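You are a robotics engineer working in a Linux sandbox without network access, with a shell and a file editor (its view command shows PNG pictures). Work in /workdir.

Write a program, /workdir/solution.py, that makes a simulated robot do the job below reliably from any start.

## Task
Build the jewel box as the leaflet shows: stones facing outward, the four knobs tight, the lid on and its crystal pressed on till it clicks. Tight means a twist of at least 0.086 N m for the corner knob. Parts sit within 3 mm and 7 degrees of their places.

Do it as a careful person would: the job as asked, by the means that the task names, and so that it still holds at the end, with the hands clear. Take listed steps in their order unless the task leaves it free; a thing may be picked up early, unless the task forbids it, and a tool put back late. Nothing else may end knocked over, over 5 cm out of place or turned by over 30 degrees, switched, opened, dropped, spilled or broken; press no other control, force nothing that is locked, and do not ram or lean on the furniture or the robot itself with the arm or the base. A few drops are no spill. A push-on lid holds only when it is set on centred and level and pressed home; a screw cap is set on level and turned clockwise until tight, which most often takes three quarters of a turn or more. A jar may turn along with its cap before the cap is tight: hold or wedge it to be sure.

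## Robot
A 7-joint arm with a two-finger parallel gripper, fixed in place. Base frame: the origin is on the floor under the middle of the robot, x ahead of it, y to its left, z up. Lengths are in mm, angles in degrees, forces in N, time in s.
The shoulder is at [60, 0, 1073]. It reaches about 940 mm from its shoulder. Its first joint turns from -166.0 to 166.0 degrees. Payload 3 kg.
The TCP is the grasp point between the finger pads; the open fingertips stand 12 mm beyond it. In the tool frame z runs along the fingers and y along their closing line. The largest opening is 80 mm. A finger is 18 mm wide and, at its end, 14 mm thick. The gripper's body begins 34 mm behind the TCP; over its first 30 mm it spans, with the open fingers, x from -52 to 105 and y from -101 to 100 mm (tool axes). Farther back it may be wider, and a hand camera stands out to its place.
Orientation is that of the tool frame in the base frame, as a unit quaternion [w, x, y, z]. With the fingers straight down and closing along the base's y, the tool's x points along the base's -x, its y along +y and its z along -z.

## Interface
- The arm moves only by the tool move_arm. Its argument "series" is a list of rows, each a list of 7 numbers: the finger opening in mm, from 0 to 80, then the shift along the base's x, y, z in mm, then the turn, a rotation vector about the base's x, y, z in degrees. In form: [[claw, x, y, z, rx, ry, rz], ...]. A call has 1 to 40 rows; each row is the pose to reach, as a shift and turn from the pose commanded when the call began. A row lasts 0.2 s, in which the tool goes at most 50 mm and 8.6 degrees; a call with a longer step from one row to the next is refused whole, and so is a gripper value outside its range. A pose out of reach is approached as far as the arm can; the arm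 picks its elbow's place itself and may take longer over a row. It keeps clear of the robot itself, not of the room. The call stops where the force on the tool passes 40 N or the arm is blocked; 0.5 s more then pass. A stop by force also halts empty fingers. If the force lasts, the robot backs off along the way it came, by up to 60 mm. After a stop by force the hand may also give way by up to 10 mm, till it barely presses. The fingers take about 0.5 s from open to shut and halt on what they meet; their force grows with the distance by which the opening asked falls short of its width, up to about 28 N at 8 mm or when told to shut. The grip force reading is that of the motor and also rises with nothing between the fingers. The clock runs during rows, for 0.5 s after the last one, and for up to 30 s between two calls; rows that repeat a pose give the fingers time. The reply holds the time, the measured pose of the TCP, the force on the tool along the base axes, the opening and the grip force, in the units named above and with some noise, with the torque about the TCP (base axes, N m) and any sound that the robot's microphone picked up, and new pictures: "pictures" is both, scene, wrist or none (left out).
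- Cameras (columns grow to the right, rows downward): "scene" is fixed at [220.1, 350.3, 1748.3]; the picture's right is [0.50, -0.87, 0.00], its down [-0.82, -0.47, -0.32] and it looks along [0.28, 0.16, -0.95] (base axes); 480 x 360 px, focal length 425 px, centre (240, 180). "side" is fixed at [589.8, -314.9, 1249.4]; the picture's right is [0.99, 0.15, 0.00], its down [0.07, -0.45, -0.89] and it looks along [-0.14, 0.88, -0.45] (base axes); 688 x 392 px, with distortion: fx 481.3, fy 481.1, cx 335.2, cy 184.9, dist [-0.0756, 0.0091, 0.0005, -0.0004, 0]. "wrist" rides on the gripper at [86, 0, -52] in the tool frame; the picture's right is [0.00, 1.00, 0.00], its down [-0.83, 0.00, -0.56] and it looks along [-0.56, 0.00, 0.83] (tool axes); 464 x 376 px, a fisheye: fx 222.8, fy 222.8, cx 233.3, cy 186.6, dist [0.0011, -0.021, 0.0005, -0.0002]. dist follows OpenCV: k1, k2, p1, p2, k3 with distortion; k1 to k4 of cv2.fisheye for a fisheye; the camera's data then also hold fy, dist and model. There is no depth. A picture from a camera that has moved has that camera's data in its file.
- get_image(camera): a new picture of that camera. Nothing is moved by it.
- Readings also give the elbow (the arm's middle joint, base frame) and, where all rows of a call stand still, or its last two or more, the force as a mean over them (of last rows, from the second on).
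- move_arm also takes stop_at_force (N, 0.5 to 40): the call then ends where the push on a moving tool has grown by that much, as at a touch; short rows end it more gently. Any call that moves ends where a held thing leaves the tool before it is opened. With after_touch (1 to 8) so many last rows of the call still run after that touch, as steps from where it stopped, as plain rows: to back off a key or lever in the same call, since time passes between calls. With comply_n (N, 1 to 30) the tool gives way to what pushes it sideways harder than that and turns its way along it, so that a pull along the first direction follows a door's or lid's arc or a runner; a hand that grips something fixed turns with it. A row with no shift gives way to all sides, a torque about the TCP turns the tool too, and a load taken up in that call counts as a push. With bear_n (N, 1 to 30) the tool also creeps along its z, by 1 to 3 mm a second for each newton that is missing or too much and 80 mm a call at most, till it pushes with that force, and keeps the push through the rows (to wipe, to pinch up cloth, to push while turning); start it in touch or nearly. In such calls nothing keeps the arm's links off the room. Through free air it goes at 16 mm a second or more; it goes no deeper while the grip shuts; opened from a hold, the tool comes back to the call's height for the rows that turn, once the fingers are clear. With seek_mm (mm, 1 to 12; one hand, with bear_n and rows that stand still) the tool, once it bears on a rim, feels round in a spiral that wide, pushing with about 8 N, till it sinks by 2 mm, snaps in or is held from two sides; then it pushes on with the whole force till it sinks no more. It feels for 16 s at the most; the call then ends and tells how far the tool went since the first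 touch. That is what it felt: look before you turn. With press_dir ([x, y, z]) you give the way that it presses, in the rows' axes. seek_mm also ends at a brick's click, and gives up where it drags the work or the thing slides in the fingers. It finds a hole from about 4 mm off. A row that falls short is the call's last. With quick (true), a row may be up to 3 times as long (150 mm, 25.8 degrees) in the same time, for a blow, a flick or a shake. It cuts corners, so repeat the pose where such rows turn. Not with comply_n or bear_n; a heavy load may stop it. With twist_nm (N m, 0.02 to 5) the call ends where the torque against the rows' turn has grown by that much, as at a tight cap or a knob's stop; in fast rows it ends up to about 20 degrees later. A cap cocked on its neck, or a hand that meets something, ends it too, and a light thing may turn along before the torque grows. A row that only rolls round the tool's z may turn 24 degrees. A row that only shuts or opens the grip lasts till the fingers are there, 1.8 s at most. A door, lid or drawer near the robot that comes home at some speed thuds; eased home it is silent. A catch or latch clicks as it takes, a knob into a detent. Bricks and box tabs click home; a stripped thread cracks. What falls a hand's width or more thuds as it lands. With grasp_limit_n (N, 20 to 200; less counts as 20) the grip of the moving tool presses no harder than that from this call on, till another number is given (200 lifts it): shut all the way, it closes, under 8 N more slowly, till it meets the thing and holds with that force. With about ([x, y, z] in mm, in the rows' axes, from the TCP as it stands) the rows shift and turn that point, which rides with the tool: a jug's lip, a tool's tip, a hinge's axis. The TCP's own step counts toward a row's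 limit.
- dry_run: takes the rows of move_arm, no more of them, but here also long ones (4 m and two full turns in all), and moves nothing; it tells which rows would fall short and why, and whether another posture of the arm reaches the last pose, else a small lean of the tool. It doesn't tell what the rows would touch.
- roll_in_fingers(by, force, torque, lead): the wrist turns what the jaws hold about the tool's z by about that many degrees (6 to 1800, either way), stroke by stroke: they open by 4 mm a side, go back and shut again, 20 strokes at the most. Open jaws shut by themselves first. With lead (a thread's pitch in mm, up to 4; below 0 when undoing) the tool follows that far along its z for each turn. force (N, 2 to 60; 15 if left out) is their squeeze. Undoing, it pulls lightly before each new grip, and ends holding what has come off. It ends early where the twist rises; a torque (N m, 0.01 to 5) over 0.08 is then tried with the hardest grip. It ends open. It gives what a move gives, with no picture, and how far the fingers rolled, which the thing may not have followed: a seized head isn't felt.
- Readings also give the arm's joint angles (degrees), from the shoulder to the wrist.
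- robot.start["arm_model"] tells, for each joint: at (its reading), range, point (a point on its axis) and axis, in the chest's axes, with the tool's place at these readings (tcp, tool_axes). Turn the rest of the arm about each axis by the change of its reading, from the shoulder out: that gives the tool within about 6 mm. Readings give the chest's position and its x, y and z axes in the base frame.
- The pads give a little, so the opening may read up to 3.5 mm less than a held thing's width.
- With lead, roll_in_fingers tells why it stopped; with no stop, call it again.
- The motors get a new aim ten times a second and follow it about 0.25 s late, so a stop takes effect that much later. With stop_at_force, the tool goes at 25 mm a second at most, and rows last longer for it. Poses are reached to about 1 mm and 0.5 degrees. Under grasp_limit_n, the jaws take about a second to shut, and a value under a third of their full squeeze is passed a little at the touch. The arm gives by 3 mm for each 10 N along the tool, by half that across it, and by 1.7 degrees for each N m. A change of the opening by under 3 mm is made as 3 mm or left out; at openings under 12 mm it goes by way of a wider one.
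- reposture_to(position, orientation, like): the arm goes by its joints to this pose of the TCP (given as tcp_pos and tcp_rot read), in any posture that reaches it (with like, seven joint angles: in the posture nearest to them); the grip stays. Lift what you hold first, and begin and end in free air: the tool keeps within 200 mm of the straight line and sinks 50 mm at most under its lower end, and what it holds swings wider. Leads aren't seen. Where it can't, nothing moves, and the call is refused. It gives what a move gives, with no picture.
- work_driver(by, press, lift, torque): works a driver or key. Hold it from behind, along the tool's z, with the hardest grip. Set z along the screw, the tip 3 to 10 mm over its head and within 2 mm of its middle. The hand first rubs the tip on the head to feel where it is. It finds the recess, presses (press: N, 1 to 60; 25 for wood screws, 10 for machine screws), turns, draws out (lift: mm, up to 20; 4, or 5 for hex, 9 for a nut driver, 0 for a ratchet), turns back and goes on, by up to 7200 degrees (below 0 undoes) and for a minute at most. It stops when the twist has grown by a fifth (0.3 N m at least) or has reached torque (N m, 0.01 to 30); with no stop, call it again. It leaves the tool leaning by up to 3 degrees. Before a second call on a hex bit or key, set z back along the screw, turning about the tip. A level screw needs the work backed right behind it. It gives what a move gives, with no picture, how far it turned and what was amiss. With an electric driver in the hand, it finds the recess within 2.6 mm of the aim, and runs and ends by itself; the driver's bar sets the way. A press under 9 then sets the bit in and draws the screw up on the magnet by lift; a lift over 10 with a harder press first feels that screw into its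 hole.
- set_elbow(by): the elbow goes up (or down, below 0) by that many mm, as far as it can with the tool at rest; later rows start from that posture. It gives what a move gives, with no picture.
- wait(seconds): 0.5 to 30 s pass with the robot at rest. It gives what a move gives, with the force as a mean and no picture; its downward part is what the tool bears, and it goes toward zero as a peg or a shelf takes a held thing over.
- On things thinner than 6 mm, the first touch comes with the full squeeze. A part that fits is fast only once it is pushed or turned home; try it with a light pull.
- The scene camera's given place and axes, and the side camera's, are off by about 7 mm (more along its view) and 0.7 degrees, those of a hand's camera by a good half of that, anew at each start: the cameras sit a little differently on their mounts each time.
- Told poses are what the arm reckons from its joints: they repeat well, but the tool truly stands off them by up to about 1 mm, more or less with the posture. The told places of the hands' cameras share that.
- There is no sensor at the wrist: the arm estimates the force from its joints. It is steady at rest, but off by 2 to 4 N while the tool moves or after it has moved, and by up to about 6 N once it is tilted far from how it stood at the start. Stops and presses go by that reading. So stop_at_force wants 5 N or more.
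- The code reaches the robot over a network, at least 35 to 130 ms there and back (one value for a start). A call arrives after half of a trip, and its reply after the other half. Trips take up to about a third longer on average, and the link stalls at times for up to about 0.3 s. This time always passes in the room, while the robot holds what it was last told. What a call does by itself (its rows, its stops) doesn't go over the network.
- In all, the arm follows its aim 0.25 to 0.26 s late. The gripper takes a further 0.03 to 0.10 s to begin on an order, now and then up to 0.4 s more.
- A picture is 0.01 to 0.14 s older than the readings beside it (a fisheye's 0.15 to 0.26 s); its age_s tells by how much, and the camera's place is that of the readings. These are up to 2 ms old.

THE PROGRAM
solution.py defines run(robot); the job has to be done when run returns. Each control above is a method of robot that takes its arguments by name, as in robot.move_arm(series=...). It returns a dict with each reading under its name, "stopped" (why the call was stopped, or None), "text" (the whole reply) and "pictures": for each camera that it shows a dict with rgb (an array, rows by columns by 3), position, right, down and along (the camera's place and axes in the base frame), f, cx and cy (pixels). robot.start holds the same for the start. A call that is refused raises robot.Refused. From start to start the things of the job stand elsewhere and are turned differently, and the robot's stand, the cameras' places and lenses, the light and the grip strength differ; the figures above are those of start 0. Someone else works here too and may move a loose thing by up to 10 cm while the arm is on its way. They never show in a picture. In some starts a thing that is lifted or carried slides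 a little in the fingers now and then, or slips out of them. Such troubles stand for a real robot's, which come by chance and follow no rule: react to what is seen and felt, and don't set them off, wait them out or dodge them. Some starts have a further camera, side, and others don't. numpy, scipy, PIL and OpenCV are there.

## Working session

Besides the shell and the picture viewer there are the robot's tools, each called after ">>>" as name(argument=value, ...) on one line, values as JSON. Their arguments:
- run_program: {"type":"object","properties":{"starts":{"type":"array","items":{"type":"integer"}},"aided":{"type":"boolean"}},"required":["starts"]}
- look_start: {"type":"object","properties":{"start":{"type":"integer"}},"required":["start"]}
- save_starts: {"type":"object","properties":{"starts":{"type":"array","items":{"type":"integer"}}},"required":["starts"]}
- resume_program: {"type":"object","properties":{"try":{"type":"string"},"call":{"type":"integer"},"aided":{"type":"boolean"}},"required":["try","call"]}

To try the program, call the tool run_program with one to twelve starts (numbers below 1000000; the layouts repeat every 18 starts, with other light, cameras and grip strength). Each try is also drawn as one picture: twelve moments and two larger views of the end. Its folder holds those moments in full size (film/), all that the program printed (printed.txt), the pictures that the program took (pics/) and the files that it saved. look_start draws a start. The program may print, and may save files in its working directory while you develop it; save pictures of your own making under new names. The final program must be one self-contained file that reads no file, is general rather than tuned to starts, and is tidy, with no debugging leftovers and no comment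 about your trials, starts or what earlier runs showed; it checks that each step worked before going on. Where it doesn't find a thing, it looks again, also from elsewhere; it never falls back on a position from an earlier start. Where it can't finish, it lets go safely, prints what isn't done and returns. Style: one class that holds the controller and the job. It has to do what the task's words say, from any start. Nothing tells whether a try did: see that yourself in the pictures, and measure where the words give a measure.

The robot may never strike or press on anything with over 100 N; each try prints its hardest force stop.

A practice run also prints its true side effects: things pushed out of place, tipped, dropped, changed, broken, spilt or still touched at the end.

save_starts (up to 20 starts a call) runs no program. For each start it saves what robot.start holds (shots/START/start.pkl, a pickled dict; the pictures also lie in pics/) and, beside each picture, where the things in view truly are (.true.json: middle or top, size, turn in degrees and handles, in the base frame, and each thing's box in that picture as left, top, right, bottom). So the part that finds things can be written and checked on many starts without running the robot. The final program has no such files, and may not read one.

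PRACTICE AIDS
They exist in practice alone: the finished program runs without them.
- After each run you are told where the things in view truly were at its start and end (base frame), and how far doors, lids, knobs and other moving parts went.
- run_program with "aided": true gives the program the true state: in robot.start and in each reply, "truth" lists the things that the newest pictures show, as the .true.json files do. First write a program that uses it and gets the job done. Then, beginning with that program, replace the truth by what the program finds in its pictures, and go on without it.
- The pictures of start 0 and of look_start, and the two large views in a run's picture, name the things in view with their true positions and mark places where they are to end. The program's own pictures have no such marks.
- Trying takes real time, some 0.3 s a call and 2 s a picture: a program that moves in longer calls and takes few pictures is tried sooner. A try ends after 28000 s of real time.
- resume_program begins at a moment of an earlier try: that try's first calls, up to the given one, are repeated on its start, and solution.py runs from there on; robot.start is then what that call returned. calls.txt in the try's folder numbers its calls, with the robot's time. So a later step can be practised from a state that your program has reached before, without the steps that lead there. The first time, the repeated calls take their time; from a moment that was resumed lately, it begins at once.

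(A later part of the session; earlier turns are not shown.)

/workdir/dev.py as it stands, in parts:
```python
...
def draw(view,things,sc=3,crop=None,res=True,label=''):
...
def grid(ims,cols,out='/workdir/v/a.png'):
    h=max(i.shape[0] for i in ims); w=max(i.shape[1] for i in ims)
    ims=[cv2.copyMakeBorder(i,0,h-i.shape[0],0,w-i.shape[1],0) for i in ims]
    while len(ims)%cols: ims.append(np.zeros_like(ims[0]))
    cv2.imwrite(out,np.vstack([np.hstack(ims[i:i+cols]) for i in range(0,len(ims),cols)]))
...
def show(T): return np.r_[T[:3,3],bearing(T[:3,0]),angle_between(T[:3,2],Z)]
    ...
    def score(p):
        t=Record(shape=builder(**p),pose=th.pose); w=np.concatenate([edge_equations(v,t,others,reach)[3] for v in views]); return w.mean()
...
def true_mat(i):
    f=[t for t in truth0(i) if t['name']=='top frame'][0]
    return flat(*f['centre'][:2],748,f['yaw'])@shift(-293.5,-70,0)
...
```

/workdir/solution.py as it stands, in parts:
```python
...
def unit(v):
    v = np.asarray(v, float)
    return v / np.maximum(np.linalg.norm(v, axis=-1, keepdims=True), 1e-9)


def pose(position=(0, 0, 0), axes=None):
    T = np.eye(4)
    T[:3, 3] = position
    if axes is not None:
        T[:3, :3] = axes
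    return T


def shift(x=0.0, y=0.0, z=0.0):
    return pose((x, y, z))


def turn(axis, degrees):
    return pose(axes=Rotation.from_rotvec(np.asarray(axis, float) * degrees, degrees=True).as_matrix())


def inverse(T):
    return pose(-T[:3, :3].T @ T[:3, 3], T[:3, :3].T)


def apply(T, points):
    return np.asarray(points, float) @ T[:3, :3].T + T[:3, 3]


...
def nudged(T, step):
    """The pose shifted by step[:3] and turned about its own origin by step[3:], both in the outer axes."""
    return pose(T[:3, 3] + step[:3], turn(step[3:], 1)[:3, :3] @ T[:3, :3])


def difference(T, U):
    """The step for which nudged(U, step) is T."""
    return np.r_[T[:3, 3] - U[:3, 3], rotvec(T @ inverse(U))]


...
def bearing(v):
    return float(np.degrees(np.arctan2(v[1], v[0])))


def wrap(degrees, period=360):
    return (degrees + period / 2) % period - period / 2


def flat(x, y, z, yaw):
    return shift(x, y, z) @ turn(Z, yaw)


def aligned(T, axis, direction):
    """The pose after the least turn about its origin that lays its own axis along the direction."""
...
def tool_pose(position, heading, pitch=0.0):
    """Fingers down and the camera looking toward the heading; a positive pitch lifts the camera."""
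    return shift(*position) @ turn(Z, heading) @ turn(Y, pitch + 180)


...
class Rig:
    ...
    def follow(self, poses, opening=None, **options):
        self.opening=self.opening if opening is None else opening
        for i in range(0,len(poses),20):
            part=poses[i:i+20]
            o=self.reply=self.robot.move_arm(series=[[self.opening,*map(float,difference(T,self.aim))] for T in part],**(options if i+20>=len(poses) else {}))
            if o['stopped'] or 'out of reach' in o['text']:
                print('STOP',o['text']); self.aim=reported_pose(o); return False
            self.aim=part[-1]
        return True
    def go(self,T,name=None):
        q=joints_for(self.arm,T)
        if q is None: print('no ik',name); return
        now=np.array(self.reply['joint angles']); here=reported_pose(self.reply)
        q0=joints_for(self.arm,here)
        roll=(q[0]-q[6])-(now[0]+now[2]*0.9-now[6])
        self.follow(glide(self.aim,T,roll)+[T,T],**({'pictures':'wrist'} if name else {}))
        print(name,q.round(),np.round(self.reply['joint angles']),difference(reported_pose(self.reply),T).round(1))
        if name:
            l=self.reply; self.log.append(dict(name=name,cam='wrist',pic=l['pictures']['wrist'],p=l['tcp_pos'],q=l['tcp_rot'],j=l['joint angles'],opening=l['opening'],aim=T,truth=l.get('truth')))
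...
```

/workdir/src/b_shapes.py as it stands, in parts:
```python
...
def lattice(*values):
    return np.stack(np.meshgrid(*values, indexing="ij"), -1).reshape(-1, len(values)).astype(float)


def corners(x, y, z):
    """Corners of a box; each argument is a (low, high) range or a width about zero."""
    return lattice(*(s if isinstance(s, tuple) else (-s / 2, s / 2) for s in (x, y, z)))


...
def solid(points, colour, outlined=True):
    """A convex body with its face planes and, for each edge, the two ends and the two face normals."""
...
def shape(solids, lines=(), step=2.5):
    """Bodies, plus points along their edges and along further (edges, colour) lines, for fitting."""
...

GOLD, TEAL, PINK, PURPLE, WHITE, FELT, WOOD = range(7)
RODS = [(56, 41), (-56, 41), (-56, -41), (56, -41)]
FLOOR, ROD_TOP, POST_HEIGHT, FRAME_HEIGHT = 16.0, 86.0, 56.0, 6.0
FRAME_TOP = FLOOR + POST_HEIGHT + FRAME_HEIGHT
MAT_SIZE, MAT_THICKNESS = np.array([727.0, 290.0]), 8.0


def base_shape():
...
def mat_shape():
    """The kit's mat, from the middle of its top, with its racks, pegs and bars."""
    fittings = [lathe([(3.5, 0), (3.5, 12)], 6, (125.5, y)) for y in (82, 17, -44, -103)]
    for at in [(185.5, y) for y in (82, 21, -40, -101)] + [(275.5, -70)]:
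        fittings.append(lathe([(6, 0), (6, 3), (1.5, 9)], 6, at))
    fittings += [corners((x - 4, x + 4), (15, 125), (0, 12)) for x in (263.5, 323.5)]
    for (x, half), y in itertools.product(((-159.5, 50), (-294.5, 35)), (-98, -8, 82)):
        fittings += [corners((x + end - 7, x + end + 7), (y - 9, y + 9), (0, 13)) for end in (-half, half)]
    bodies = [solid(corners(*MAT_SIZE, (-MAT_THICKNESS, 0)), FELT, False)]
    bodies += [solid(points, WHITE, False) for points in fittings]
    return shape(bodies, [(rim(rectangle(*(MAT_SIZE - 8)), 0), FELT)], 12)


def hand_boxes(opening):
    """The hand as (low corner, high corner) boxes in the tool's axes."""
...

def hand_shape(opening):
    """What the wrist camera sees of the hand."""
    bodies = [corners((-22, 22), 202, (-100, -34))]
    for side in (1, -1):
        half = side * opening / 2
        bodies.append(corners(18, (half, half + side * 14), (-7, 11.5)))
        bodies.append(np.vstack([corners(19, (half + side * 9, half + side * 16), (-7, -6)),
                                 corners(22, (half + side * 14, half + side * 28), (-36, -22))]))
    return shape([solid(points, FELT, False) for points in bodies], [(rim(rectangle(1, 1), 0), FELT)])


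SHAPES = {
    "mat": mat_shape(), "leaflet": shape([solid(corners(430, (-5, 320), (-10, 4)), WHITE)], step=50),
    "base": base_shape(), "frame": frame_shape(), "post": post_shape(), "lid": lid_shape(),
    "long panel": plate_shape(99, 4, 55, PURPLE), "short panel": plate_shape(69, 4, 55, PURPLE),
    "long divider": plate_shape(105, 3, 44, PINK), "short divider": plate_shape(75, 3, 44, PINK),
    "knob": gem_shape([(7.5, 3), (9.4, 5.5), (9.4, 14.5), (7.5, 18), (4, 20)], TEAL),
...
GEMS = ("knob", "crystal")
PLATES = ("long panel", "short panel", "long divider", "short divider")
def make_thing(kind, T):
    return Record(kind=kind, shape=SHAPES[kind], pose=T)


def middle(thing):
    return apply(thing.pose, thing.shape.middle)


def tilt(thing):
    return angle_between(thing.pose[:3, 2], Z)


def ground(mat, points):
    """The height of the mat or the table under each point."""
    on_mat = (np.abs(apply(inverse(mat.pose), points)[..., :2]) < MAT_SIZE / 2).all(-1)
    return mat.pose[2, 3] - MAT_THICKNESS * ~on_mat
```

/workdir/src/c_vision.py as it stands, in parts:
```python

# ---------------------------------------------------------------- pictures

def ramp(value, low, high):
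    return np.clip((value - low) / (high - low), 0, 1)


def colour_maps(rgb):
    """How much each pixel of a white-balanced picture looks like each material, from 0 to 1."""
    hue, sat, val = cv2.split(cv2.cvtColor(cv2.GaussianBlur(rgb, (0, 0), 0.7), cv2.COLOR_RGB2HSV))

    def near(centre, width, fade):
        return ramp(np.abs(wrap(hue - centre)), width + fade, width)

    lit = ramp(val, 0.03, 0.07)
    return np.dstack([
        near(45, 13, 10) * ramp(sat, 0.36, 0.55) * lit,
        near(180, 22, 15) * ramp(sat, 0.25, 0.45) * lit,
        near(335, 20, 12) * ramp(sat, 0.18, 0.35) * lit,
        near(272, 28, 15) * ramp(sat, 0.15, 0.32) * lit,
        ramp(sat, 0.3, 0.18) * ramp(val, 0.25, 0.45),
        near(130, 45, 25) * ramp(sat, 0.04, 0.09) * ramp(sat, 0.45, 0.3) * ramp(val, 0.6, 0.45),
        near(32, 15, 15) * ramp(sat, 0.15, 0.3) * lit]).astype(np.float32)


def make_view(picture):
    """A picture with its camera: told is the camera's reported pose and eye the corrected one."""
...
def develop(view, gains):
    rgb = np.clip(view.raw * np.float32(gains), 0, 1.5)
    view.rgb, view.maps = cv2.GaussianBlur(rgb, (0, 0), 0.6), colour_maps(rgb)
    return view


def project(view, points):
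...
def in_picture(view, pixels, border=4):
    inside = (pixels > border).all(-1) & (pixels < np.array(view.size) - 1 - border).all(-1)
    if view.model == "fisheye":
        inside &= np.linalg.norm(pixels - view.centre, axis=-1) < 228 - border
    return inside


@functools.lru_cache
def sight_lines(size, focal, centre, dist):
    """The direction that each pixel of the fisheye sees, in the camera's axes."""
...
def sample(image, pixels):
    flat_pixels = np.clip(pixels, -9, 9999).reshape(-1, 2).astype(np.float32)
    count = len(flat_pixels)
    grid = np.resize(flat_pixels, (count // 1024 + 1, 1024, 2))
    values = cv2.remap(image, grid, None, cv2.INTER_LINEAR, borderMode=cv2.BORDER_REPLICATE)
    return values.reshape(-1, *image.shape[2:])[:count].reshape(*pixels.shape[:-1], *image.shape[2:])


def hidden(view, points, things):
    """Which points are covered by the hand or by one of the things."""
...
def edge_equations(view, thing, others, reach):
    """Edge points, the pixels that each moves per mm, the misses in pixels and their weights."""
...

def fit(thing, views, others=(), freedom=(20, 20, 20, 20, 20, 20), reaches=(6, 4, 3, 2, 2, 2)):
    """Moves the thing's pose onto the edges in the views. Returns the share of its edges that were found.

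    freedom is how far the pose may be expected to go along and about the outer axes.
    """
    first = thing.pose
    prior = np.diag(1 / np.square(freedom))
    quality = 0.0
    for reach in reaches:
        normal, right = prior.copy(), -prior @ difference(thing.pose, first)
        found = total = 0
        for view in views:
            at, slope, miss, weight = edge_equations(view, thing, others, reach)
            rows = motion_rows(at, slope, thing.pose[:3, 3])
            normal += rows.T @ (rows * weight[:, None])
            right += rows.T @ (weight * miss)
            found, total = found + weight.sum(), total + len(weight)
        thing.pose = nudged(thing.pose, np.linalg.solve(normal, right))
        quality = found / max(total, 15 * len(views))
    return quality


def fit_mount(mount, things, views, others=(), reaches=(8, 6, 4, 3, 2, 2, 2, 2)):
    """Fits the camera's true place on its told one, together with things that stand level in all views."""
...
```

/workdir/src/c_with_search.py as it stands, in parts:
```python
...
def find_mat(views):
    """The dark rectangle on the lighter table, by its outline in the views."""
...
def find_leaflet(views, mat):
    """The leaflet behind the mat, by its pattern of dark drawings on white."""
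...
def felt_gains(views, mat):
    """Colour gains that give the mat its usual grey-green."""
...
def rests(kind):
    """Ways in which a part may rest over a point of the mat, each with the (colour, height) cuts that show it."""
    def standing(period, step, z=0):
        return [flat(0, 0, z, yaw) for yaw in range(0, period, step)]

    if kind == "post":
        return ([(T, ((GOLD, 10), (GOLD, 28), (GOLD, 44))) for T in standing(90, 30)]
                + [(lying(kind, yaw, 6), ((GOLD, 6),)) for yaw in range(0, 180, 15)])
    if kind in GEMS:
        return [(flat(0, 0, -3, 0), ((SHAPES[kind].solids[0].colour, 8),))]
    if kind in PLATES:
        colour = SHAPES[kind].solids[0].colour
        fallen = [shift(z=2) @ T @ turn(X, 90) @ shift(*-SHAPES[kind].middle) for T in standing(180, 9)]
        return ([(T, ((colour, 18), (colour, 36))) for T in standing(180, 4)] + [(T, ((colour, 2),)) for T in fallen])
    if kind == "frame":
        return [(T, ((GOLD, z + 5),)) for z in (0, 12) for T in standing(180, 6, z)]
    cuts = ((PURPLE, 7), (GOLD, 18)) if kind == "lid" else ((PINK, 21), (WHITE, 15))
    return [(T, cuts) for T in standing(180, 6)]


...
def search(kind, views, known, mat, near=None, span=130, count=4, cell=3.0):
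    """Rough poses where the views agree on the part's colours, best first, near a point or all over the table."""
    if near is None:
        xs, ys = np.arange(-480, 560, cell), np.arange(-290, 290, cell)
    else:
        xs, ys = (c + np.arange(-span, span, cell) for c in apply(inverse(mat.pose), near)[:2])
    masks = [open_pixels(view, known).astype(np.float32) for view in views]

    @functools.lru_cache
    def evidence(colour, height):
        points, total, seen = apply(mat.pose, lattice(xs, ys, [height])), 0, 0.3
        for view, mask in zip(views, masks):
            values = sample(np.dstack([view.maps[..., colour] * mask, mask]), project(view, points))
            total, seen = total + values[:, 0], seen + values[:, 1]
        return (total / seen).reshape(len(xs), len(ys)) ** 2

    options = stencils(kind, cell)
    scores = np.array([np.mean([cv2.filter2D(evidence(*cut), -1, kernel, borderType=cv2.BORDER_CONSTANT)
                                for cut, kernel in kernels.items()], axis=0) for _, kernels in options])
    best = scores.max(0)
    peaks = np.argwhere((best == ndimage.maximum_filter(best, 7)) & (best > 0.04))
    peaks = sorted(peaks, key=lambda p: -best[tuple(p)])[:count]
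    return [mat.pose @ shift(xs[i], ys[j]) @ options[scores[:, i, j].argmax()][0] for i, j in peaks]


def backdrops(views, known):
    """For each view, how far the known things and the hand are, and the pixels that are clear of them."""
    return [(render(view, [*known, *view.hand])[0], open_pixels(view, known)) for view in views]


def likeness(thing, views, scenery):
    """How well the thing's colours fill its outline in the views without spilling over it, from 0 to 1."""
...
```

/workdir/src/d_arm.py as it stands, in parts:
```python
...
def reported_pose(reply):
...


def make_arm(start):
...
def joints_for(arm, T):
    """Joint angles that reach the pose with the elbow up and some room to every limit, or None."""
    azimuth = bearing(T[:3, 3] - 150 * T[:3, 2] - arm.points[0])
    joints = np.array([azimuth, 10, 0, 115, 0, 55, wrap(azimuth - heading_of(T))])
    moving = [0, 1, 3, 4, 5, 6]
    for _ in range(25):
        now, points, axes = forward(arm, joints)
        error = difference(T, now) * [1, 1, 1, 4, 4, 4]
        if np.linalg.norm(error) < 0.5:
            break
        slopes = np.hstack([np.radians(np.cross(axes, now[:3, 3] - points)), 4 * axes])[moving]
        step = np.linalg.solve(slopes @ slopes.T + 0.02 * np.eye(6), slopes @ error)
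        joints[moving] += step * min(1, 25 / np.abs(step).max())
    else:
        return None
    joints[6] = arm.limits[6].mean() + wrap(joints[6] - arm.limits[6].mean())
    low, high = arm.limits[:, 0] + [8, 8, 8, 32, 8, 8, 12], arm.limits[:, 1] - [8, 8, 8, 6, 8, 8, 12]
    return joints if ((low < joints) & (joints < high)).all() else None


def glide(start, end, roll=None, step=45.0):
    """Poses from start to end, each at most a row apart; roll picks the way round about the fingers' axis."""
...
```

View /workdir/v/a.png

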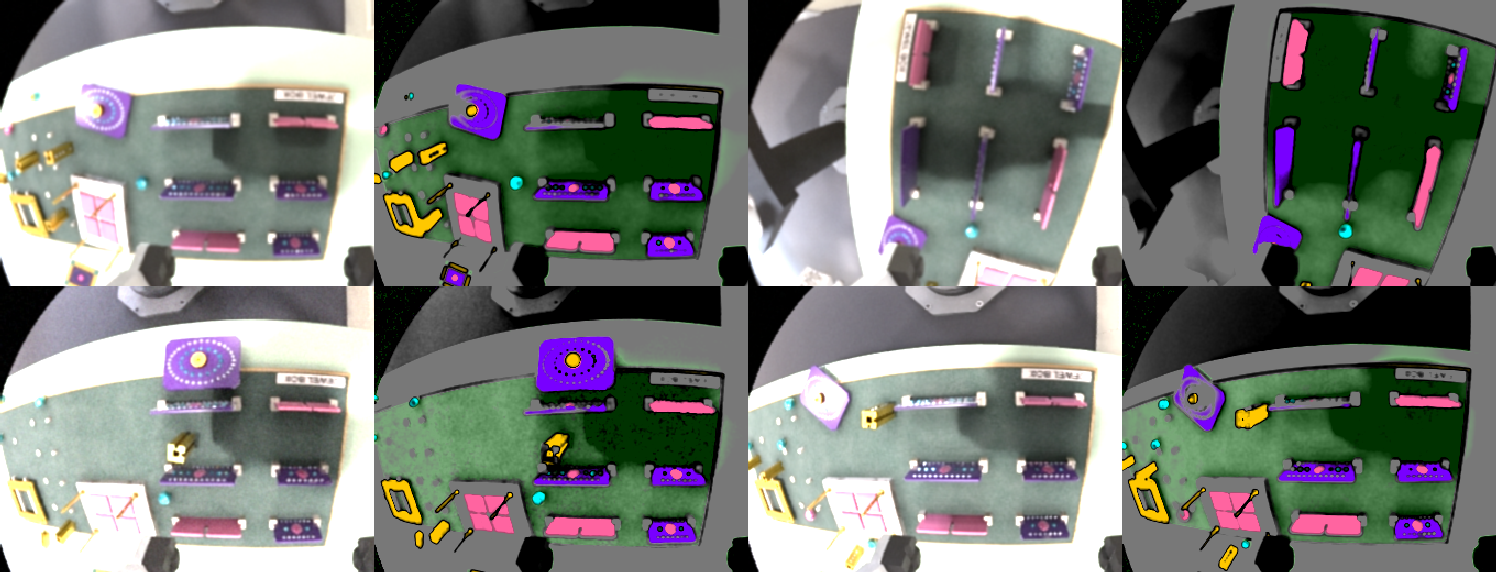

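```bash
cd /workdir && python - <<'E'
s=open('src/c_vision.py').read()
s=s.replace('''        near(180, 22, 15) * ramp(sat, 0.25, 0.45) * lit,''','''        near(183, 22, 14) * ramp(sat, 0.17, 0.36) * lit,''')
s=s.replace('''        near(272, 28, 15) * ramp(sat, 0.15, 0.32) * lit,''','''        cv2.morphologyEx(near(268, 32, 15) * ramp(sat, 0.1, 0.27) * lit, cv2.MORPH_CLOSE, disc),''')
s=s.replace('''    lit = ramp(val, 0.03, 0.07)
''','''    lit = ramp(val, 0.03, 0.07)
    disc = cv2.getStructuringElement(cv2.MORPH_ELLIPSE, (9, 9))
''')
s=s.replace('''* ramp(val, 0.6, 0.45),
        near(32, 15, 15) * ramp(sat, 0.15, 0.3) * lit]).astype''','''* ramp(val, 0.6, 0.45)]).astype''')
s=s.replace('''def fit(thing, views, others=(), freedom=(20, 20, 20, 20, 20, 20), reaches=(6, 4, 3, 2, 2, 2)):''','''def fit(thing, views, others, freedom, reaches=(6, 4, 3, 2, 2, 2), axes=np.eye(3)):''')
s=s.replace("along and about the outer axes.","along and about the axes.")
s=s.replace('''    prior = np.diag(1 / np.square(freedom))
    quality''','''    both = np.kron(np.eye(2), axes)
    prior = both @ np.diag(1 / np.square(freedom)) @ both.T
    quality''')
open('src/c_vision.py','w').write(s)
s=open('src/b_shapes.py').read()
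s=s.replace("GOLD, TEAL, PINK, PURPLE, WHITE, FELT, WOOD = range(7)","GOLD, TEAL, PINK, PURPLE, WHITE, FELT = range(6)")
s=s.replace('''MAT_SIZE, MAT_THICKNESS = np.array([727.0, 290.0]), 8.0
''','''MAT_SIZE, MAT_THICKNESS = np.array([727.0, 290.0]), 8.0
RACKS = [(x, y, half) for x, half in ((-159.5, 50), (-294.5, 35)) for y in (-98, -8, 82)]
''')
s=s.replace("for (x, half), y in itertools.product(((-159.5, 50), (-294.5, 35)), (-98, -8, 82)):","for x, y, half in RACKS:")
s=s.replace('''    bodies = [solid(corners(*MAT_SIZE, (-MAT_THICKNESS, 0)), FELT, False)]
    bodies += [solid(points, WHITE, False) for points in fittings]
''','''    bodies = [solid(corners(*MAT_SIZE, (-MAT_THICKNESS, 0)), FELT, False)]
    bodies[0].cloud = bodies[0].wire
    bodies += [solid(points, WHITE, False) for points in fittings]
''')
s=s.replace('''def hand_shape(opening):''','''@functools.lru_cache
def hand_shape(opening):''')
s=s.replace("return Record(kind=kind, shape=SHAPES[kind], pose=T)","return Record(kind=kind, shape=SHAPES[kind], pose=T, seat=None)")
open('src/b_shapes.py','w').write(s)

s=open('src/c_with_search.py').read()
s=s.replace('''        return [(flat(0, 0, -3, 0), ((SHAPES[kind].solids[0].colour, 8),))]
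''','''        colour = SHAPES[kind].solids[0].colour
        return [(shift(z=z - 9), ((colour, z),)) for z in (1, 9)]
''')
s=s.replace("(best > 0.04)","(best > 0.02)")
s+='''

def gem_poses(kind, centre):
    """A knob or crystal upright, upside down, and lying or leaning every way round."""
    leans = [(0, 0), (0, 180)] + [(yaw, 90) for yaw in range(0, 360, 20)]
    leans += [(yaw, lean) for lean in (30, 60, 120, 150) for yaw in range(0, 360, 30)]
    return [flat(*centre, yaw) @ turn(Y, lean) @ shift(*-SHAPES[kind].middle) for yaw, lean in leans]


def refined(kind, T, views, known, scenery):
    """The part fitted to the views from a rough pose, with its likeness as score."""
    def scored(start, freedom=None, reaches=(5, 4, 3, 2, 2)):
        thing = make_thing(kind, start)
        if freedom:
            fit(thing, views, known, freedom, reaches)
        thing.score = likeness(thing, views, scenery)
        if kind in GEMS and min(abs(tilt(thing) - lean) for lean in (0, 90, 180)) > 12:
            thing.score -= 0.01
        return thing

    def best(things):
        return max(things, key=lambda thing: thing.score)

    if kind in GEMS:
        thing = scored(T, (9, 9, 9, 0.01, 0.01, 0.01))
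        for _ in range(2):
            ranked = sorted(map(scored, gem_poses(kind, middle(thing))), key=lambda thing: -thing.score)
            thing = best([scored(t.pose, (3, 3, 3, 2, 2, 2), (3, 2, 2)) for t in ranked[:4]])
        return thing
    upright = kind == "post" and T[2, 2] > 0.9
    starts = [T @ turn(Z, yaw) for yaw in (0, 30, 60)] if upright else [T]
    return best([scored(start, (9, 9, 9, 4, 4, 9), (7, 5, 4, 3, 2, 2)) for start in starts])


def locate(kind, guesses, views, known):
    """The part at the best of the guessed poses, or None where the views show none like it."""
    scenery = backdrops(views, known)
    found = [refined(kind, T, views, known, scenery) for T in guesses]
    best = max(found, key=lambda thing: thing.score, default=None)
    return best if best and best.score > 0.25 else None


def colours_at(views, thing, points, normal, others):
    """The colours at the thing's own points in each view that faces them, with whether each one is in sight."""
    points, normal = apply(thing.pose, points), thing.pose[:3, :3] @ normal
    for view in views:
        pixels = project(view, points)
        seen = in_picture(view, pixels) & ~hidden(view, points, others)
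        if unit(view.eye[:3, 3] - points.mean(0)) @ normal > 0.2 and seen.mean() > 0.5:
            yield sample(view.rgb, pixels), seen


def groove_turn(post, views, others):
    """By how much to turn an upright post's pose so that its grooves lie toward +x and +y, and how sure that is."""
    notches = []
    for yaw in range(0, 360, 90):
        points = apply(flat(0, 0, POST_HEIGHT, yaw), lattice([7.2, 8.4], [-6.2, 0, 6.2], [0]))
        contrasts = [0]
        for colours, _ in colours_at(views, post, points, Z, others):
            left, centre, right = colours.reshape(2, 3, 3).mean(0)
            change = min(np.linalg.norm(centre - left), np.linalg.norm(centre - right))
            contrasts.append(change / (np.linalg.norm(left + right) / 2 + 0.05))
        notches.append(np.sum(contrasts) / max(len(contrasts) - 1, 1))
    pairs = np.array(notches) + np.roll(notches, -1)
    return 90 * pairs.argmax(), float(np.diff(np.sort(pairs))[-1])


def stones_turn(panel, views, others):
    """By how much to turn a panel's pose so that its stones face -y, and how sure that is."""
    half, patterns = panel.shape.size[0] / 2 - 10, []
    for side in (-1, 1):
        points = lattice(np.arange(-half, half, 2), [2 * side], np.arange(14, 50, 2))
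        spreads = [np.log(colours[seen].mean(1) + 0.05).std()
                   for colours, seen in colours_at(views, panel, points, side * Y, others)]
        patterns.append(np.mean(spreads) if spreads else 0.22)
    return 180 * int(np.argmax(patterns)), abs(patterns[0] - patterns[1])
'''
open('src/c_with_search.py','w').write(s)
s=open('src/d_arm.py').read()
s=s.replace("low, high = arm.limits[:, 0] + [8, 8, 8, 32, 8, 8, 12], arm.limits[:, 1] - [8, 8, 8, 6, 8, 8, 12]","low, high = arm.limits[:, 0] + [8, 8, 8, 30, 70, 48, 15], arm.limits[:, 1] - [8, 8, 8, 6, 70, 8, 15]")
s+='''

def raised(T, by):
    return shift(z=by) @ T


def make_world(mat, things):
    """Points all over the things, to keep the hand clear of."""
    return Record(mat=mat, cloud=np.vstack([apply(t.pose, t.shape.cloud) for t in (mat, *things)]).astype(np.float32))


def clearance(world, tool, boxes, enough=30.0):
    """The least gap between the boxes, given in the tool's axes, and the world."""
    points = apply(tool, np.where(lattice((0, 1), (0, 1), (0, 1))[:, None], boxes[:, 1], boxes[:, 0]).reshape(-1, 3))
    near = ((world.cloud > points.min(0) - enough) & (world.cloud < points.max(0) + enough)).all(1)
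    local = apply(inverse(tool), world.cloud[near]).T.astype(np.float32)
    gap = min(enough, (points[:, 2] - ground(world.mat, points)).min() + 2)
    for low, high in boxes.astype(np.float32)[..., None]:
        gap = min(gap, np.maximum(low - local, local - high).max(0).min(initial=enough))
    return float(gap)


def room(world, tool, opening, least=0.0):
    """The hand's least gap to the world at a pose and on the way down to it."""
    gap = np.inf
    for rise in (0, 8, 20, 40, 70):
        gap = min(gap, clearance(world, raised(tool, rise), hand_boxes(opening), 8))
        if gap < least:
            break
    return gap
'''
open('src/d_arm.py','w').write(s)
E
cat > src/e_job.py <<'E'


# ---------------------------------------------------------------- the job

def seat(x, y, z, yaw=0):
    return flat(x, y, z, yaw)


STEPS = ([("post", flat(x, y, FLOOR, 180 + 90 * k)) for k, (x, y) in enumerate(RODS)]
         + [("long panel", flat(0, -41, FLOOR, 0)), ("long panel", flat(0, 41, FLOOR, 180)),
            ("short panel", flat(56, 0, FLOOR, 90)), ("short panel", flat(-56, 0, FLOOR, -90)),
            ("long divider", flat(0, 0, FLOOR, 0)), ("short divider", flat(0, 0, FLOOR, 90)),
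            ("frame", flat(0, 0, FLOOR + POST_HEIGHT, 0))]
         + [("knob", flat(x, y, FRAME_TOP, 0)) for x, y in RODS]
         + [("lid", flat(0, 0, FRAME_TOP - 4, 0)), ("crystal", flat(0, 0, FRAME_TOP + 17, 0))])
SEARCH_ORDER = ["base", "frame", "lid", *PLATES, "post", *GEMS]
SURVEYS = [[(-240, -70, 250, 90), (0, -70, 250, 90), (240, -70, 250, 90), (200, 20, 230, 170), (-200, 20, 230, 10)],
           [(-300, 10, 200, 110), (-110, 20, 200, 70), (110, 20, 200, 110), (330, 10, 200, 70), (300, -130, 200, 180),
            (60, -150, 200, 200), (-60, -150, 200, -20), (-280, -130, 200, 0)]]


class Setback(Exception):
    """A step went wrong in a way that a fresh look and another attempt may mend."""


class Builder:
    """Drives the arm, keeps track of the parts and builds the box."""

    def __init__(self, robot):
        self.robot, self.reply = robot, robot.start
        self.arm, self.aim = make_arm(robot.start), reported_pose(robot.start)
        self.opening = float(robot.start["opening"])
        self.mount, self.gains = np.eye(4), np.ones(3)
        self.mat = self.leaflet = self.base = self.held = self.grip = None
        self.parts = []

    # ------------------------------------------------------------ moving

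    @property
    def tool(self):
        return reported_pose(self.reply)

    def others(self, *left_out):
        """The things in the room, without the held one and those left out."""
        things = [self.leaflet, *self.parts]
        return [t for t in things if t and t is not self.held and not any(t is u for u in left_out)]

    def take_reply(self, reply, resync=False):
        self.reply = reply
        if resync or reply["stopped"] or "out of reach" in reply["text"]:
            self.aim = self.tool
        if self.held:
            self.held.pose = self.tool @ self.grip
        if "left the tool" in reply["text"]:
            raise Setback("the part slipped out of the fingers")

    def move(self, poses, opening=None, **options):
        """Runs the tool through the poses. Returns whether a touch, asked for in the options, ended the move."""
        self.opening = self.opening if opening is None else float(np.clip(opening, 0, 80))
        pictures = options.pop("pictures", "none")
        for first in range(0, len(poses), 20):
            batch = poses[first:first + 20]
            rows = [[self.opening, *difference(T, self.aim).tolist()] for T in batch]
            reply = self.robot.move_arm(series=rows, pictures=pictures if first + 20 >= len(poses) else "none", **options)
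            self.aim = batch[-1]
            self.take_reply(reply, resync="bear_n" in options)
            if reply["stopped"] and options:
                return True
            if reply["stopped"] or "out of reach" in reply["text"]:
                raise Setback(f"the arm stopped on its way: {reply['stopped'] or 'out of reach'}")
        return False

    def go(self, poses, opening=None, **options):
        """A move through free air that comes to rest; what the tool then stands off its aim is counted in."""
        self.move([*poses, poses[-1], poses[-1]], opening, **options)
        error, slack = difference(self.tool, self.aim), np.array([0.5, 0.5, 0.5, 0.3, 0.3, 0.3])
        self.aim = nudged(self.aim, error - np.clip(error, -slack, slack))

    def feel(self, T, force=8):
        """Goes slowly and straight to the pose. Returns whether it touched something first."""
        return self.move(glide(self.aim, T, step=5), stop_at_force=force)

    def rise(self, by):
        self.go(glide(self.aim, raised(self.aim, by), step=15))

    def set_fingers(self, opening):
        self.move([self.aim] * 2, opening)

    def hand(self, opening):
        """Boxes for the hand and what it holds, with room under that for sliding."""
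        boxes = hand_boxes(opening)
        if self.held:
            points = apply(self.grip, self.held.shape.points)
            boxes = np.vstack([hand_boxes(self.reply["opening"]), [[points.min(0), points.max(0) + 6 * Z]]])
        return boxes

    def travel(self, T, opening=None, **options):
        """Goes from free air to free air, as directly as the things in between allow."""
        joints, now = joints_for(self.arm, T), self.reply["joint angles"]
        if joints is None:
            raise Setback("the place is out of reach")
        if abs(now[2]) > 20:
            self.take_reply(self.robot.set_elbow(by=200))
            now = self.reply["joint angles"]
        roll = (joints[0] - joints[6]) - (now[0] + 0.9 * now[2] - now[6])
        world, boxes = make_world(self.mat, self.others()), self.hand(max(self.opening, opening or 0))
        wanted = min(clearance(world, end, boxes, 25) for end in (self.aim, T)) - 1
        for level in max(self.aim[2, 3], T[2, 3]) + np.array([-np.inf, 0, 30, 60, 100, 150, 200]):
            stops = [self.aim, *(raised(end, max(level - end[2, 3], 0)) for end in (self.aim, T)), T]
            legs = list(zip(stops, stops[1:], (0, roll, 0)))
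            if all(clearance(world, U, boxes, 25) >= wanted for leg in legs for U in glide(*leg, step=20)):
                break
        path = []
        for start, end, leg_roll in legs:
            if np.abs(difference(start, end)).max() > 0.01 or abs(leg_roll) > 180:
                path += glide(start, end, leg_roll, 25 if end[2, 3] < start[2, 3] - 20 else 45) + [end]
        self.go(path[:-1] or [T], opening, **options)

    # ------------------------------------------------------------ looking

    def view(self):
        """The wrist picture of the last reply."""
        view = develop(make_view(self.reply["pictures"]["wrist"]), self.gains)
        view.eye = view.told @ self.mount
        view.hand = [Record(shape=hand_shape(round(self.reply["opening"])), pose=self.tool)]
        if self.held:
            view.hand.append(make_thing(self.held.kind, self.held.pose))
        return view

    def look_from(self, poses):
        """Pictures from the poses, each raised and drawn in toward the robot as far as need be."""
        world, boxes = make_world(self.mat, self.others()), self.hand(80)
        places = []
        for T in poses:
            inward = unit((self.arm.points[0] - T[:3, 3]) * [1, 1, 0])
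            for pull, rise in sorted(lattice(range(0, 200, 20), range(0, 120, 15)), key=sum):
                U = shift(*(pull * inward + rise * Z)) @ T
                if clearance(world, U, boxes) > 18 and (joints := joints_for(self.arm, U)) is not None:
                    places.append((joints[6], U))
                    break
        views = []
        while places:
            places.sort(key=lambda place: -abs(place[0] - self.reply["joint angles"][6]))
            self.travel(places.pop()[1], None if self.held else 80, pictures="wrist")
            views.append(self.view())
        if not views:
            raise Setback("there is no place to look from")
        return views

    def look_round(self, thing, count=3, turned=0):
        """Pictures of the thing from several sides."""
        top = apply(thing.pose, thing.shape.points)[:, 2].max()
        centre = middle(thing)
        place = (*centre[:2], top + (40 if thing.kind == "base" else 60))
        first = bearing(centre - self.arm.points[0]) + 45 + turned
        spread = {2: (-75, 75), 3: (-115, 0, 115), 4: (-125, -42, 42, 125)}[count]
        return self.look_from([tool_pose(place, first + side) for side in spread])

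    def survey(self, round_number=0):
        shots = SURVEYS[round_number % len(SURVEYS)]
        return self.look_from([self.mat.pose @ tool_pose((x, y, z), heading, 10) for x, y, z, heading in shots])

    def find_workplace(self):
        """Finds the mat and the leaflet, and takes the first survey of the table."""
        pictures = self.robot.start["pictures"]
        first = [develop(make_view(pictures[camera]), self.gains) for camera in ("scene", "wrist")]
        self.mat, score = find_mat(first)
        for side in (45, -45):
            if score < 0.4:
                self.go(glide(self.aim, turn(Z, side) @ reported_pose(self.robot.start)), pictures="both")
                first = [develop(make_view(self.reply["pictures"][camera]), self.gains) for camera in ("scene", "wrist")]
                self.mat, score = find_mat(first)
        if score < 0.4:
            raise Setback("the mat is not to be seen")
        self.leaflet = find_leaflet(first[:1], self.mat)[0]
        views = self.survey()
        self.gains = felt_gains(views, self.mat)
        views = [develop(view, self.gains) for view in views]
        fit(self.mat, views, (), (30, 30, 30, 0.01, 0.01, 5), (24, 18, 12, 8, 6, 4, 3, 3))
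        self.leaflet = find_leaflet([first[0], *views], self.mat)[0]
        return views

    def find_parts(self, views, kinds=SEARCH_ORDER):
        """Adds the parts of the kit that the views show and that are not known yet."""
        for kind in kinds:
            wanted = max(1, sum(kind == step for step, _ in STEPS))
            while sum(part.kind == kind for part in self.parts) < wanted:
                guesses = search(kind, views, self.others(), self.mat, count=3)
                if kind in PLATES:
                    guesses += [self.mat.pose @ shift(x, y) for x, y, half in RACKS if (half > 40) == ("long" in kind)]
                part = locate(kind, guesses, views, self.others())
                if not part:
                    break
                self.parts.append(part)

    def calibrate(self):
        """Measures the base, and with it how the camera sits on the hand."""
        place = (*self.base.pose[:2, 3], self.base.pose[2, 3] + 135)
        outward = bearing(self.base.pose[:3, 3] - self.arm.points[0])
        views = self.look_round(self.base, 4)
        views += self.look_from([tool_pose(place, outward + 90, pitch) @ shift(x=-pitch) for pitch in (28, -22)])
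        base = locate("base", [self.base.pose, *search("base", views, [self.leaflet], self.mat, middle(self.base), count=1)],
                      views, [self.leaflet])
        if not base:
            return False
        self.base.pose = aligned(base.pose, Z, Z)
        mount = fit_mount(self.mount, [self.base], views, self.others(self.base))
        shares = [edge_equations(view, self.base, self.others(self.base), 2)[3].mean() for view in views]
        if min(shares) < 0.5 * max(shares):
            return False
        self.mount = mount
        return True

    def prepare(self):
        views = self.find_workplace()
        for attempt in range(4):
            self.parts = []
            self.find_parts(views, ["base"])
            self.base = next(iter(self.parts), None)
            if self.base and self.calibrate():
                break
            views = self.survey(attempt + 1)
        else:
            raise Setback("the base is not to be found")
        for view in views:
            view.eye = view.told @ self.mount
        self.mat.pose[2, 3] = self.base.pose[2, 3]
        fit(self.mat, views, self.others(), (9, 9, 0.01, 0.01, 0.01, 2))
        self.find_parts(views)

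    def inspect(self, part, turned=0):
        """Measures a loose part from close by. Returns whether it was found."""
        views, known = self.look_round(part, 3, turned), self.others(part)
        guesses = [part.pose, *search(part.kind, views, known, self.mat, middle(part), count=2)]
        found = locate(part.kind, guesses, views, known)
        if not found:
            return False
        part.pose, part.score, part.sure = found.pose, found.score, 1.0
        if part.kind == "post" and tilt(part) < 25:
            yaw, part.sure = groove_turn(part, views, known)
            part.pose = part.pose @ turn(Z, yaw)
        elif part.kind.endswith("panel"):
            yaw, part.sure = stones_turn(part, views, known)
            part.pose = part.pose @ turn(Z, yaw)
        return True
E
cat > dbg.py <<'E'


import pickle, time, traceback
np.set_printoptions(precision=1, suppress=True, linewidth=200)
KIND={'marble base':'base','corner post':'post','top frame':'frame','jewel box lid':'lid','corner knob':'knob'}
class Debug(Builder):
    def __init__(self, robot):
        super().__init__(robot); self.log=[]; self.tag='start'; self.truth=robot.start.get('truth') or []; self.t0=time.time()
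    def take_reply(self, reply, resync=False):
        if reply.get('truth'): self.truth=reply['truth']
        super().take_reply(reply, resync)
    def view(self):
        v=super().view(); l=self.reply
        self.log.append(dict(name=self.tag,pic=l['pictures']['wrist'],p=l['tcp_pos'],q=l['tcp_rot'],j=l['joint angles'],opening=l['opening'],truth=l.get('truth'),mount=self.mount,gains=self.gains,
            mat=self.mat.pose.copy(),things=[(t.kind,t.pose.copy(),t is self.held) for t in [self.leaflet,*self.parts]]))
        return v
    def vs(self,t):
        c=[u for u in self.truth if KIND.get(u['name'],u['name'])==t.kind and np.linalg.norm(middle(t)-u['centre'])<40]
        if not c: return 'tilt %.0f z %.1f'%(tilt(t),middle(t)[2])
        u=min(c,key=lambda u:np.linalg.norm(middle(t)-u['centre']))
        return '%s yaw %.1f tilt %.0f/%d'%(middle(t)-u['centre'],wrap(bearing(t.pose[:3,0])-u['yaw'],180 if t.kind in('base','frame','lid') else 360),tilt(t),u['tilt'])
    def save(self):
        for l in self.log:
            l['pic']=dict(l['pic'])
        pickle.dump(self.log,open('log.pkl','wb'))
E
cat > x3.py <<'E'
def run(robot):
    b=Debug(robot)
    try:
        b.prepare()
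        print('mount',difference(b.mount,np.eye(4)),'base',b.vs(b.base),'parts',len(b.parts),'t',round(time.time()-b.t0))
        for k,p in enumerate(sorted(b.parts[1:],key=lambda p:bearing(middle(p)))):
            b.tag='%s:%d'%(p.kind,[i for i,q in enumerate(b.parts) if q is p][0]); s0=p.score
            ok=b.inspect(p); print(p.kind,ok,'%.2f %.2f %.2f'%(s0,p.score,getattr(p,'sure',0)),b.vs(p),'j3',round(b.reply['joint angles'][2]))
    except Exception: traceback.print_exc()
    b.save(); print('time',b.reply['time'],round(time.time()-b.t0))
E
cat > mk.sh <<'E'
#!/bin/sh
cat /workdir/src/*.py /workdir/dbg.py /workdir/$1 > /workdir/solution.py && python -m py_compile /workdir/solution.py
E
sh mk.sh x3.py
```

```text
(no output)
```

>>> run_program(starts=[0], aided=true)

```text
start 0: the program ran to its end; ended at 263 s after 85 calls; force stops 0; side effects: none; picture: runs/008_start0/film.png
truly, at the start (base frame, mm): marble base middle [531.0, 544.0, 791.0], turned -145.0 degrees; corner post middle [613.0, 471.0, 776.0], turned 47.0 degrees; corner post middle [562.0, 353.0, 776.0], turned 106.0 degrees; corner post middle [476.0, 423.0, 776.0], turned -133.0 degrees; corner post middle [742.0, 240.0, 750.0], turned 171.0 degrees; long panel middle [282.0, 572.0, 776.0], turned -44.0 degrees; short panel middle [248.0, 731.0, 776.0], turned -44.0 degrees; long panel middle [345.0, 637.0, 776.0], turned -44.0 degrees; short panel middle [311.0, 796.0, 776.0], turned -44.0 degrees; long divider middle [408.0, 701.0, 770.0], turned -44.0 degrees; short divider middle [186.0, 667.0, 770.0], turned -44.0 degrees; jewel box lid middle [373.0, 446.0, 762.0], turned -64.0 degrees; top frame middle [726.0, 378.0, 763.0], turned -44.0 degrees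; corner knob middle [634.0, 318.0, 758.0], turned 12.0 degrees; corner knob middle [677.0, 291.0, 758.0], turned -36.0 degrees; corner knob middle [462.0, 290.0, 750.0], turned 106.0 degrees
truly, at the end (base frame, mm): marble base middle [531.0, 544.0, 791.0], turned -145.0 degrees; corner post middle [613.0, 471.0, 776.0], turned 47.0 degrees; corner post middle [562.0, 353.0, 776.0], turned 106.0 degrees; corner post middle [476.0, 423.0, 776.0], turned -133.0 degrees; corner post middle [742.0, 240.0, 750.0], turned 171.0 degrees; long panel middle [282.0, 572.0, 776.0], turned -44.0 degrees; short panel middle [248.0, 731.0, 776.0], turned -44.0 degrees; long panel middle [345.0, 637.0, 776.0], turned -44.0 degrees; short panel middle [311.0, 796.0, 776.0], turned -44.0 degrees; long divider middle [408.0, 701.0, 770.0], turned -44.0 degrees; short divider middle [186.0, 667.0, 770.0], turned -44.0 degrees; jewel box lid middle [373.0, 446.0, 762.0], turned -64.0 degrees; top frame middle [726.0, 378.0, 763.0], turned -44.0 degrees; corner knob middle [634.0, 318.0, 758.0], turned 12.0 degrees; corner knob middle [677.0, 291.0, 758.0], turned -36.0 degrees; corner knob middle [462.0, 290.0, 750.0], turned 106.0 degrees
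mount [ 0.5  3.4 -4.6  0.3 -0.6  0.5] base [0.5 0.4 0.4] yaw -0.2 tilt 0/0 parts 18 t 43
post True 0.76 0.74 1.00 [0.2 1.2 0.5] yaw -118.0 tilt 90/90 j3 -31
crystal True 0.76 0.72 1.00 tilt 0 z 758.9 j3 30
knob True 0.70 0.78 1.00 [ 0.3 -0.   0.4] yaw 35.6 tilt 1/0 j3 -23
knob True 0.70 0.79 1.00 [ 0.5 -0.6 -0.2] yaw -11.5 tilt 0/0 j3 29
frame True 0.76 0.90 1.00 [0.2 0.2 0.3] yaw -0.9 tilt 0/0 j3 -25
knob True 0.33 0.61 1.00 [ 0.6 -0.   1.1] yaw 73.8 tilt 180/180 j3 20
post True 0.69 0.81 0.45 [0.6 0.9 0.5] yaw -1.3 tilt 0/0 j3 -20
post True 0.66 0.80 0.43 [0.9 0.7 0.8] yaw 0.0 tilt 1/0 j3 24
post True 0.68 0.79 0.55 [0.4 0.9 0.5] yaw -1.1 tilt 0/0 j3 -20
lid True 0.84 0.86 1.00 [0.3 1.4 0.2] yaw -0.7 tilt 0/0 j3 25
knob True 0.67 0.81 1.00 tilt 0 z 757.8 j3 -31
long divider True 0.81 0.88 1.00 [0.2 1.  0.4] yaw -0.9 tilt 0/0 j3 27
long panel True 0.52 0.83 0.04 [-0.2  1.6 -1.1] yaw -0.8 tilt 0/0 j3 -24
short panel True 0.63 0.75 0.04 [ 3.4  1.7 -3.4] yaw 178.0 tilt 5/0 j3 19
long panel True 0.49 0.61 0.08 [-5.5  3.8 -1.8] yaw -0.9 tilt 1/0 j3 -5
short panel True 0.61 0.75 0.18 [ 0.4  0.7 -0.6] yaw -0.6 tilt 0/0 j3 30
short divider True 0.76 0.88 1.00 [-0.6  0.5 -0.1] yaw -0.7 tilt 0/0 j3 -25
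time 263.4 159
```

```bash
cd /workdir && cat >> dev.py <<'E'
def logged(run,name=None):
    L=pickle.load(open(glob.glob(f'/workdir/runs/{run}*/log.pkl')[0],'rb'))
    return [l for l in L if name is None or l['name']==name]
def lview(l):
    v=develop(make_view(l['pic']),l['gains']); v.eye=v.told@l['mount']
    v.tool=pose(l['p'],Rotation.from_quat(np.roll(l['q'],-1)).as_matrix())
    v.hand=[Record(shape=hand_shape(round(l['opening'])),pose=v.tool)]
    return v
def lthings(l): return [make_thing(k,T) for k,T,h in l['things']]
E
cat > t9.py <<'E'
from dev import *
L=logged('008'); names=list(dict.fromkeys(l['name'] for l in L)); print(names)
fin=lthings(L[-1]); ims=[]
for n in [n for n in names if 'panel' in n]:
    t=fin[int(n.split(':')[1])+1]
    for l in L:
        if l['name']==n: v=lview(l); v.rgb=v.rgb*1.5; ims.append(draw(v,[t]+[make_thing('mat',l['mat'])],1.3,(middle(t),90),label=n))
grid(ims,6)
E
python t9.py
```

```text
['start', 'post:9', 'crystal:17', 'knob:13', 'knob:14', 'frame:1', 'knob:16', 'post:10', 'post:12', 'post:11', 'lid:2', 'knob:15', 'long divider:7', 'long panel:3', 'short panel:5', 'long panel:4', 'short panel:6', 'short divider:8']
```

View /workdir/v/a.png

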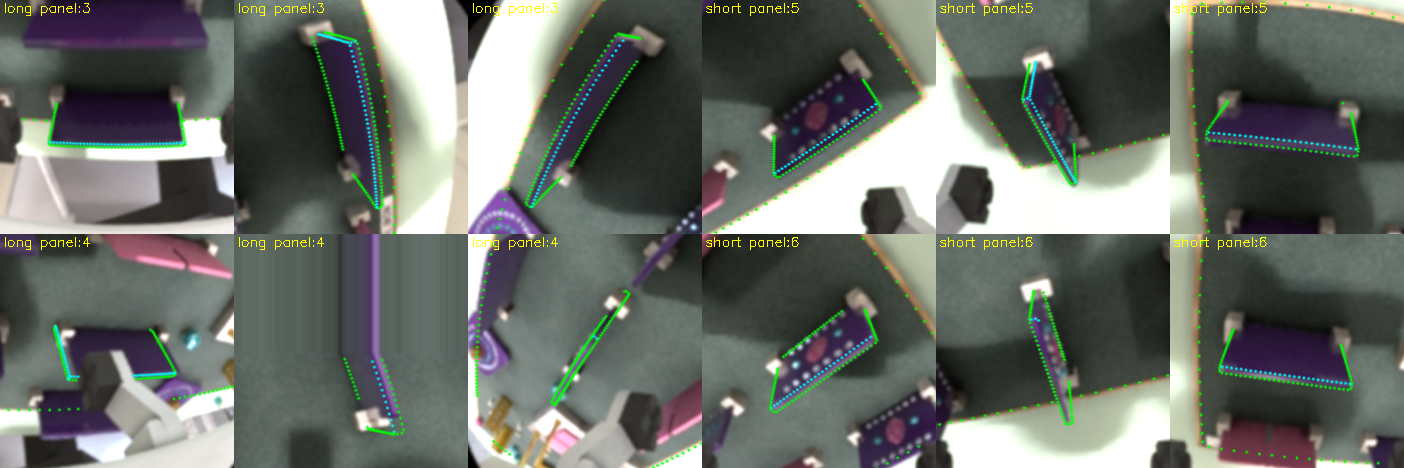

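```bash
cd /workdir && cat > t9.py <<'E'
from dev import *
L=logged('008'); 
l0=[l for l in L if l['name']!='start'][0]; th=lthings(l0); mat=make_thing('mat',l0['mat'])
print(difference(mat.pose,true_mat(0)))
for t in th[1:]: print(t.kind,show(inverse(mat.pose)@t.pose))
vs=[]
for l in L[:5]:
    l['mount']=l0['mount']; l['gains']=l0['gains']; vs.append(lview(l))
ims=[]
for v in vs[:2]+vs[3:]:
    v.rgb=v.rgb*1.4; ims.append(draw(v,th[4:10],2,(apply(mat.pose,(-220,0,20)),130)))
grid(ims,4)
E
python t9.py
```

```text
[ 4.   -0.76  0.44  0.    0.   -0.38]
base [34.19 52.63  0.   79.19  0.04]
frame [290.42  70.13   9.84  -0.44   0.59]
lid [ -11.21 -127.47    0.05  160.45    4.8 ]
long panel [-160.74   -7.54   -0.58    0.6     4.25]
long panel [-306.67   91.02   -5.85  177.43    9.67]
short panel [-299.56   90.75   -6.34    0.47    9.63]
short panel [-295.88  -10.63   -0.41    0.13    3.27]
long divider [-161.72   80.32   -1.53   -0.49    0.85]
short divider [-299.94 -100.18    0.51    0.72    1.5 ]
post [425.29 -22.41   0.13  92.71  89.47]
post [185.25 -64.54  -0.08  57.95   4.85]
post [ 78.62 -73.64  -0.93   8.18   1.41]
post [145.6   55.9    1.09  10.49   1.71]
knob [ 320.81  -27.07   -1.1  -165.62   29.75]
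knob [266.82 -37.78  -1.44  44.51   0.48]
knob [-69.   -10.88  -1.75  44.33   0.76]
knob [ 161.55 -177.63   10.13 -135.39  179.04]
crystal [ 281.67 -136.41   -2.17  134.39   29.76]
```

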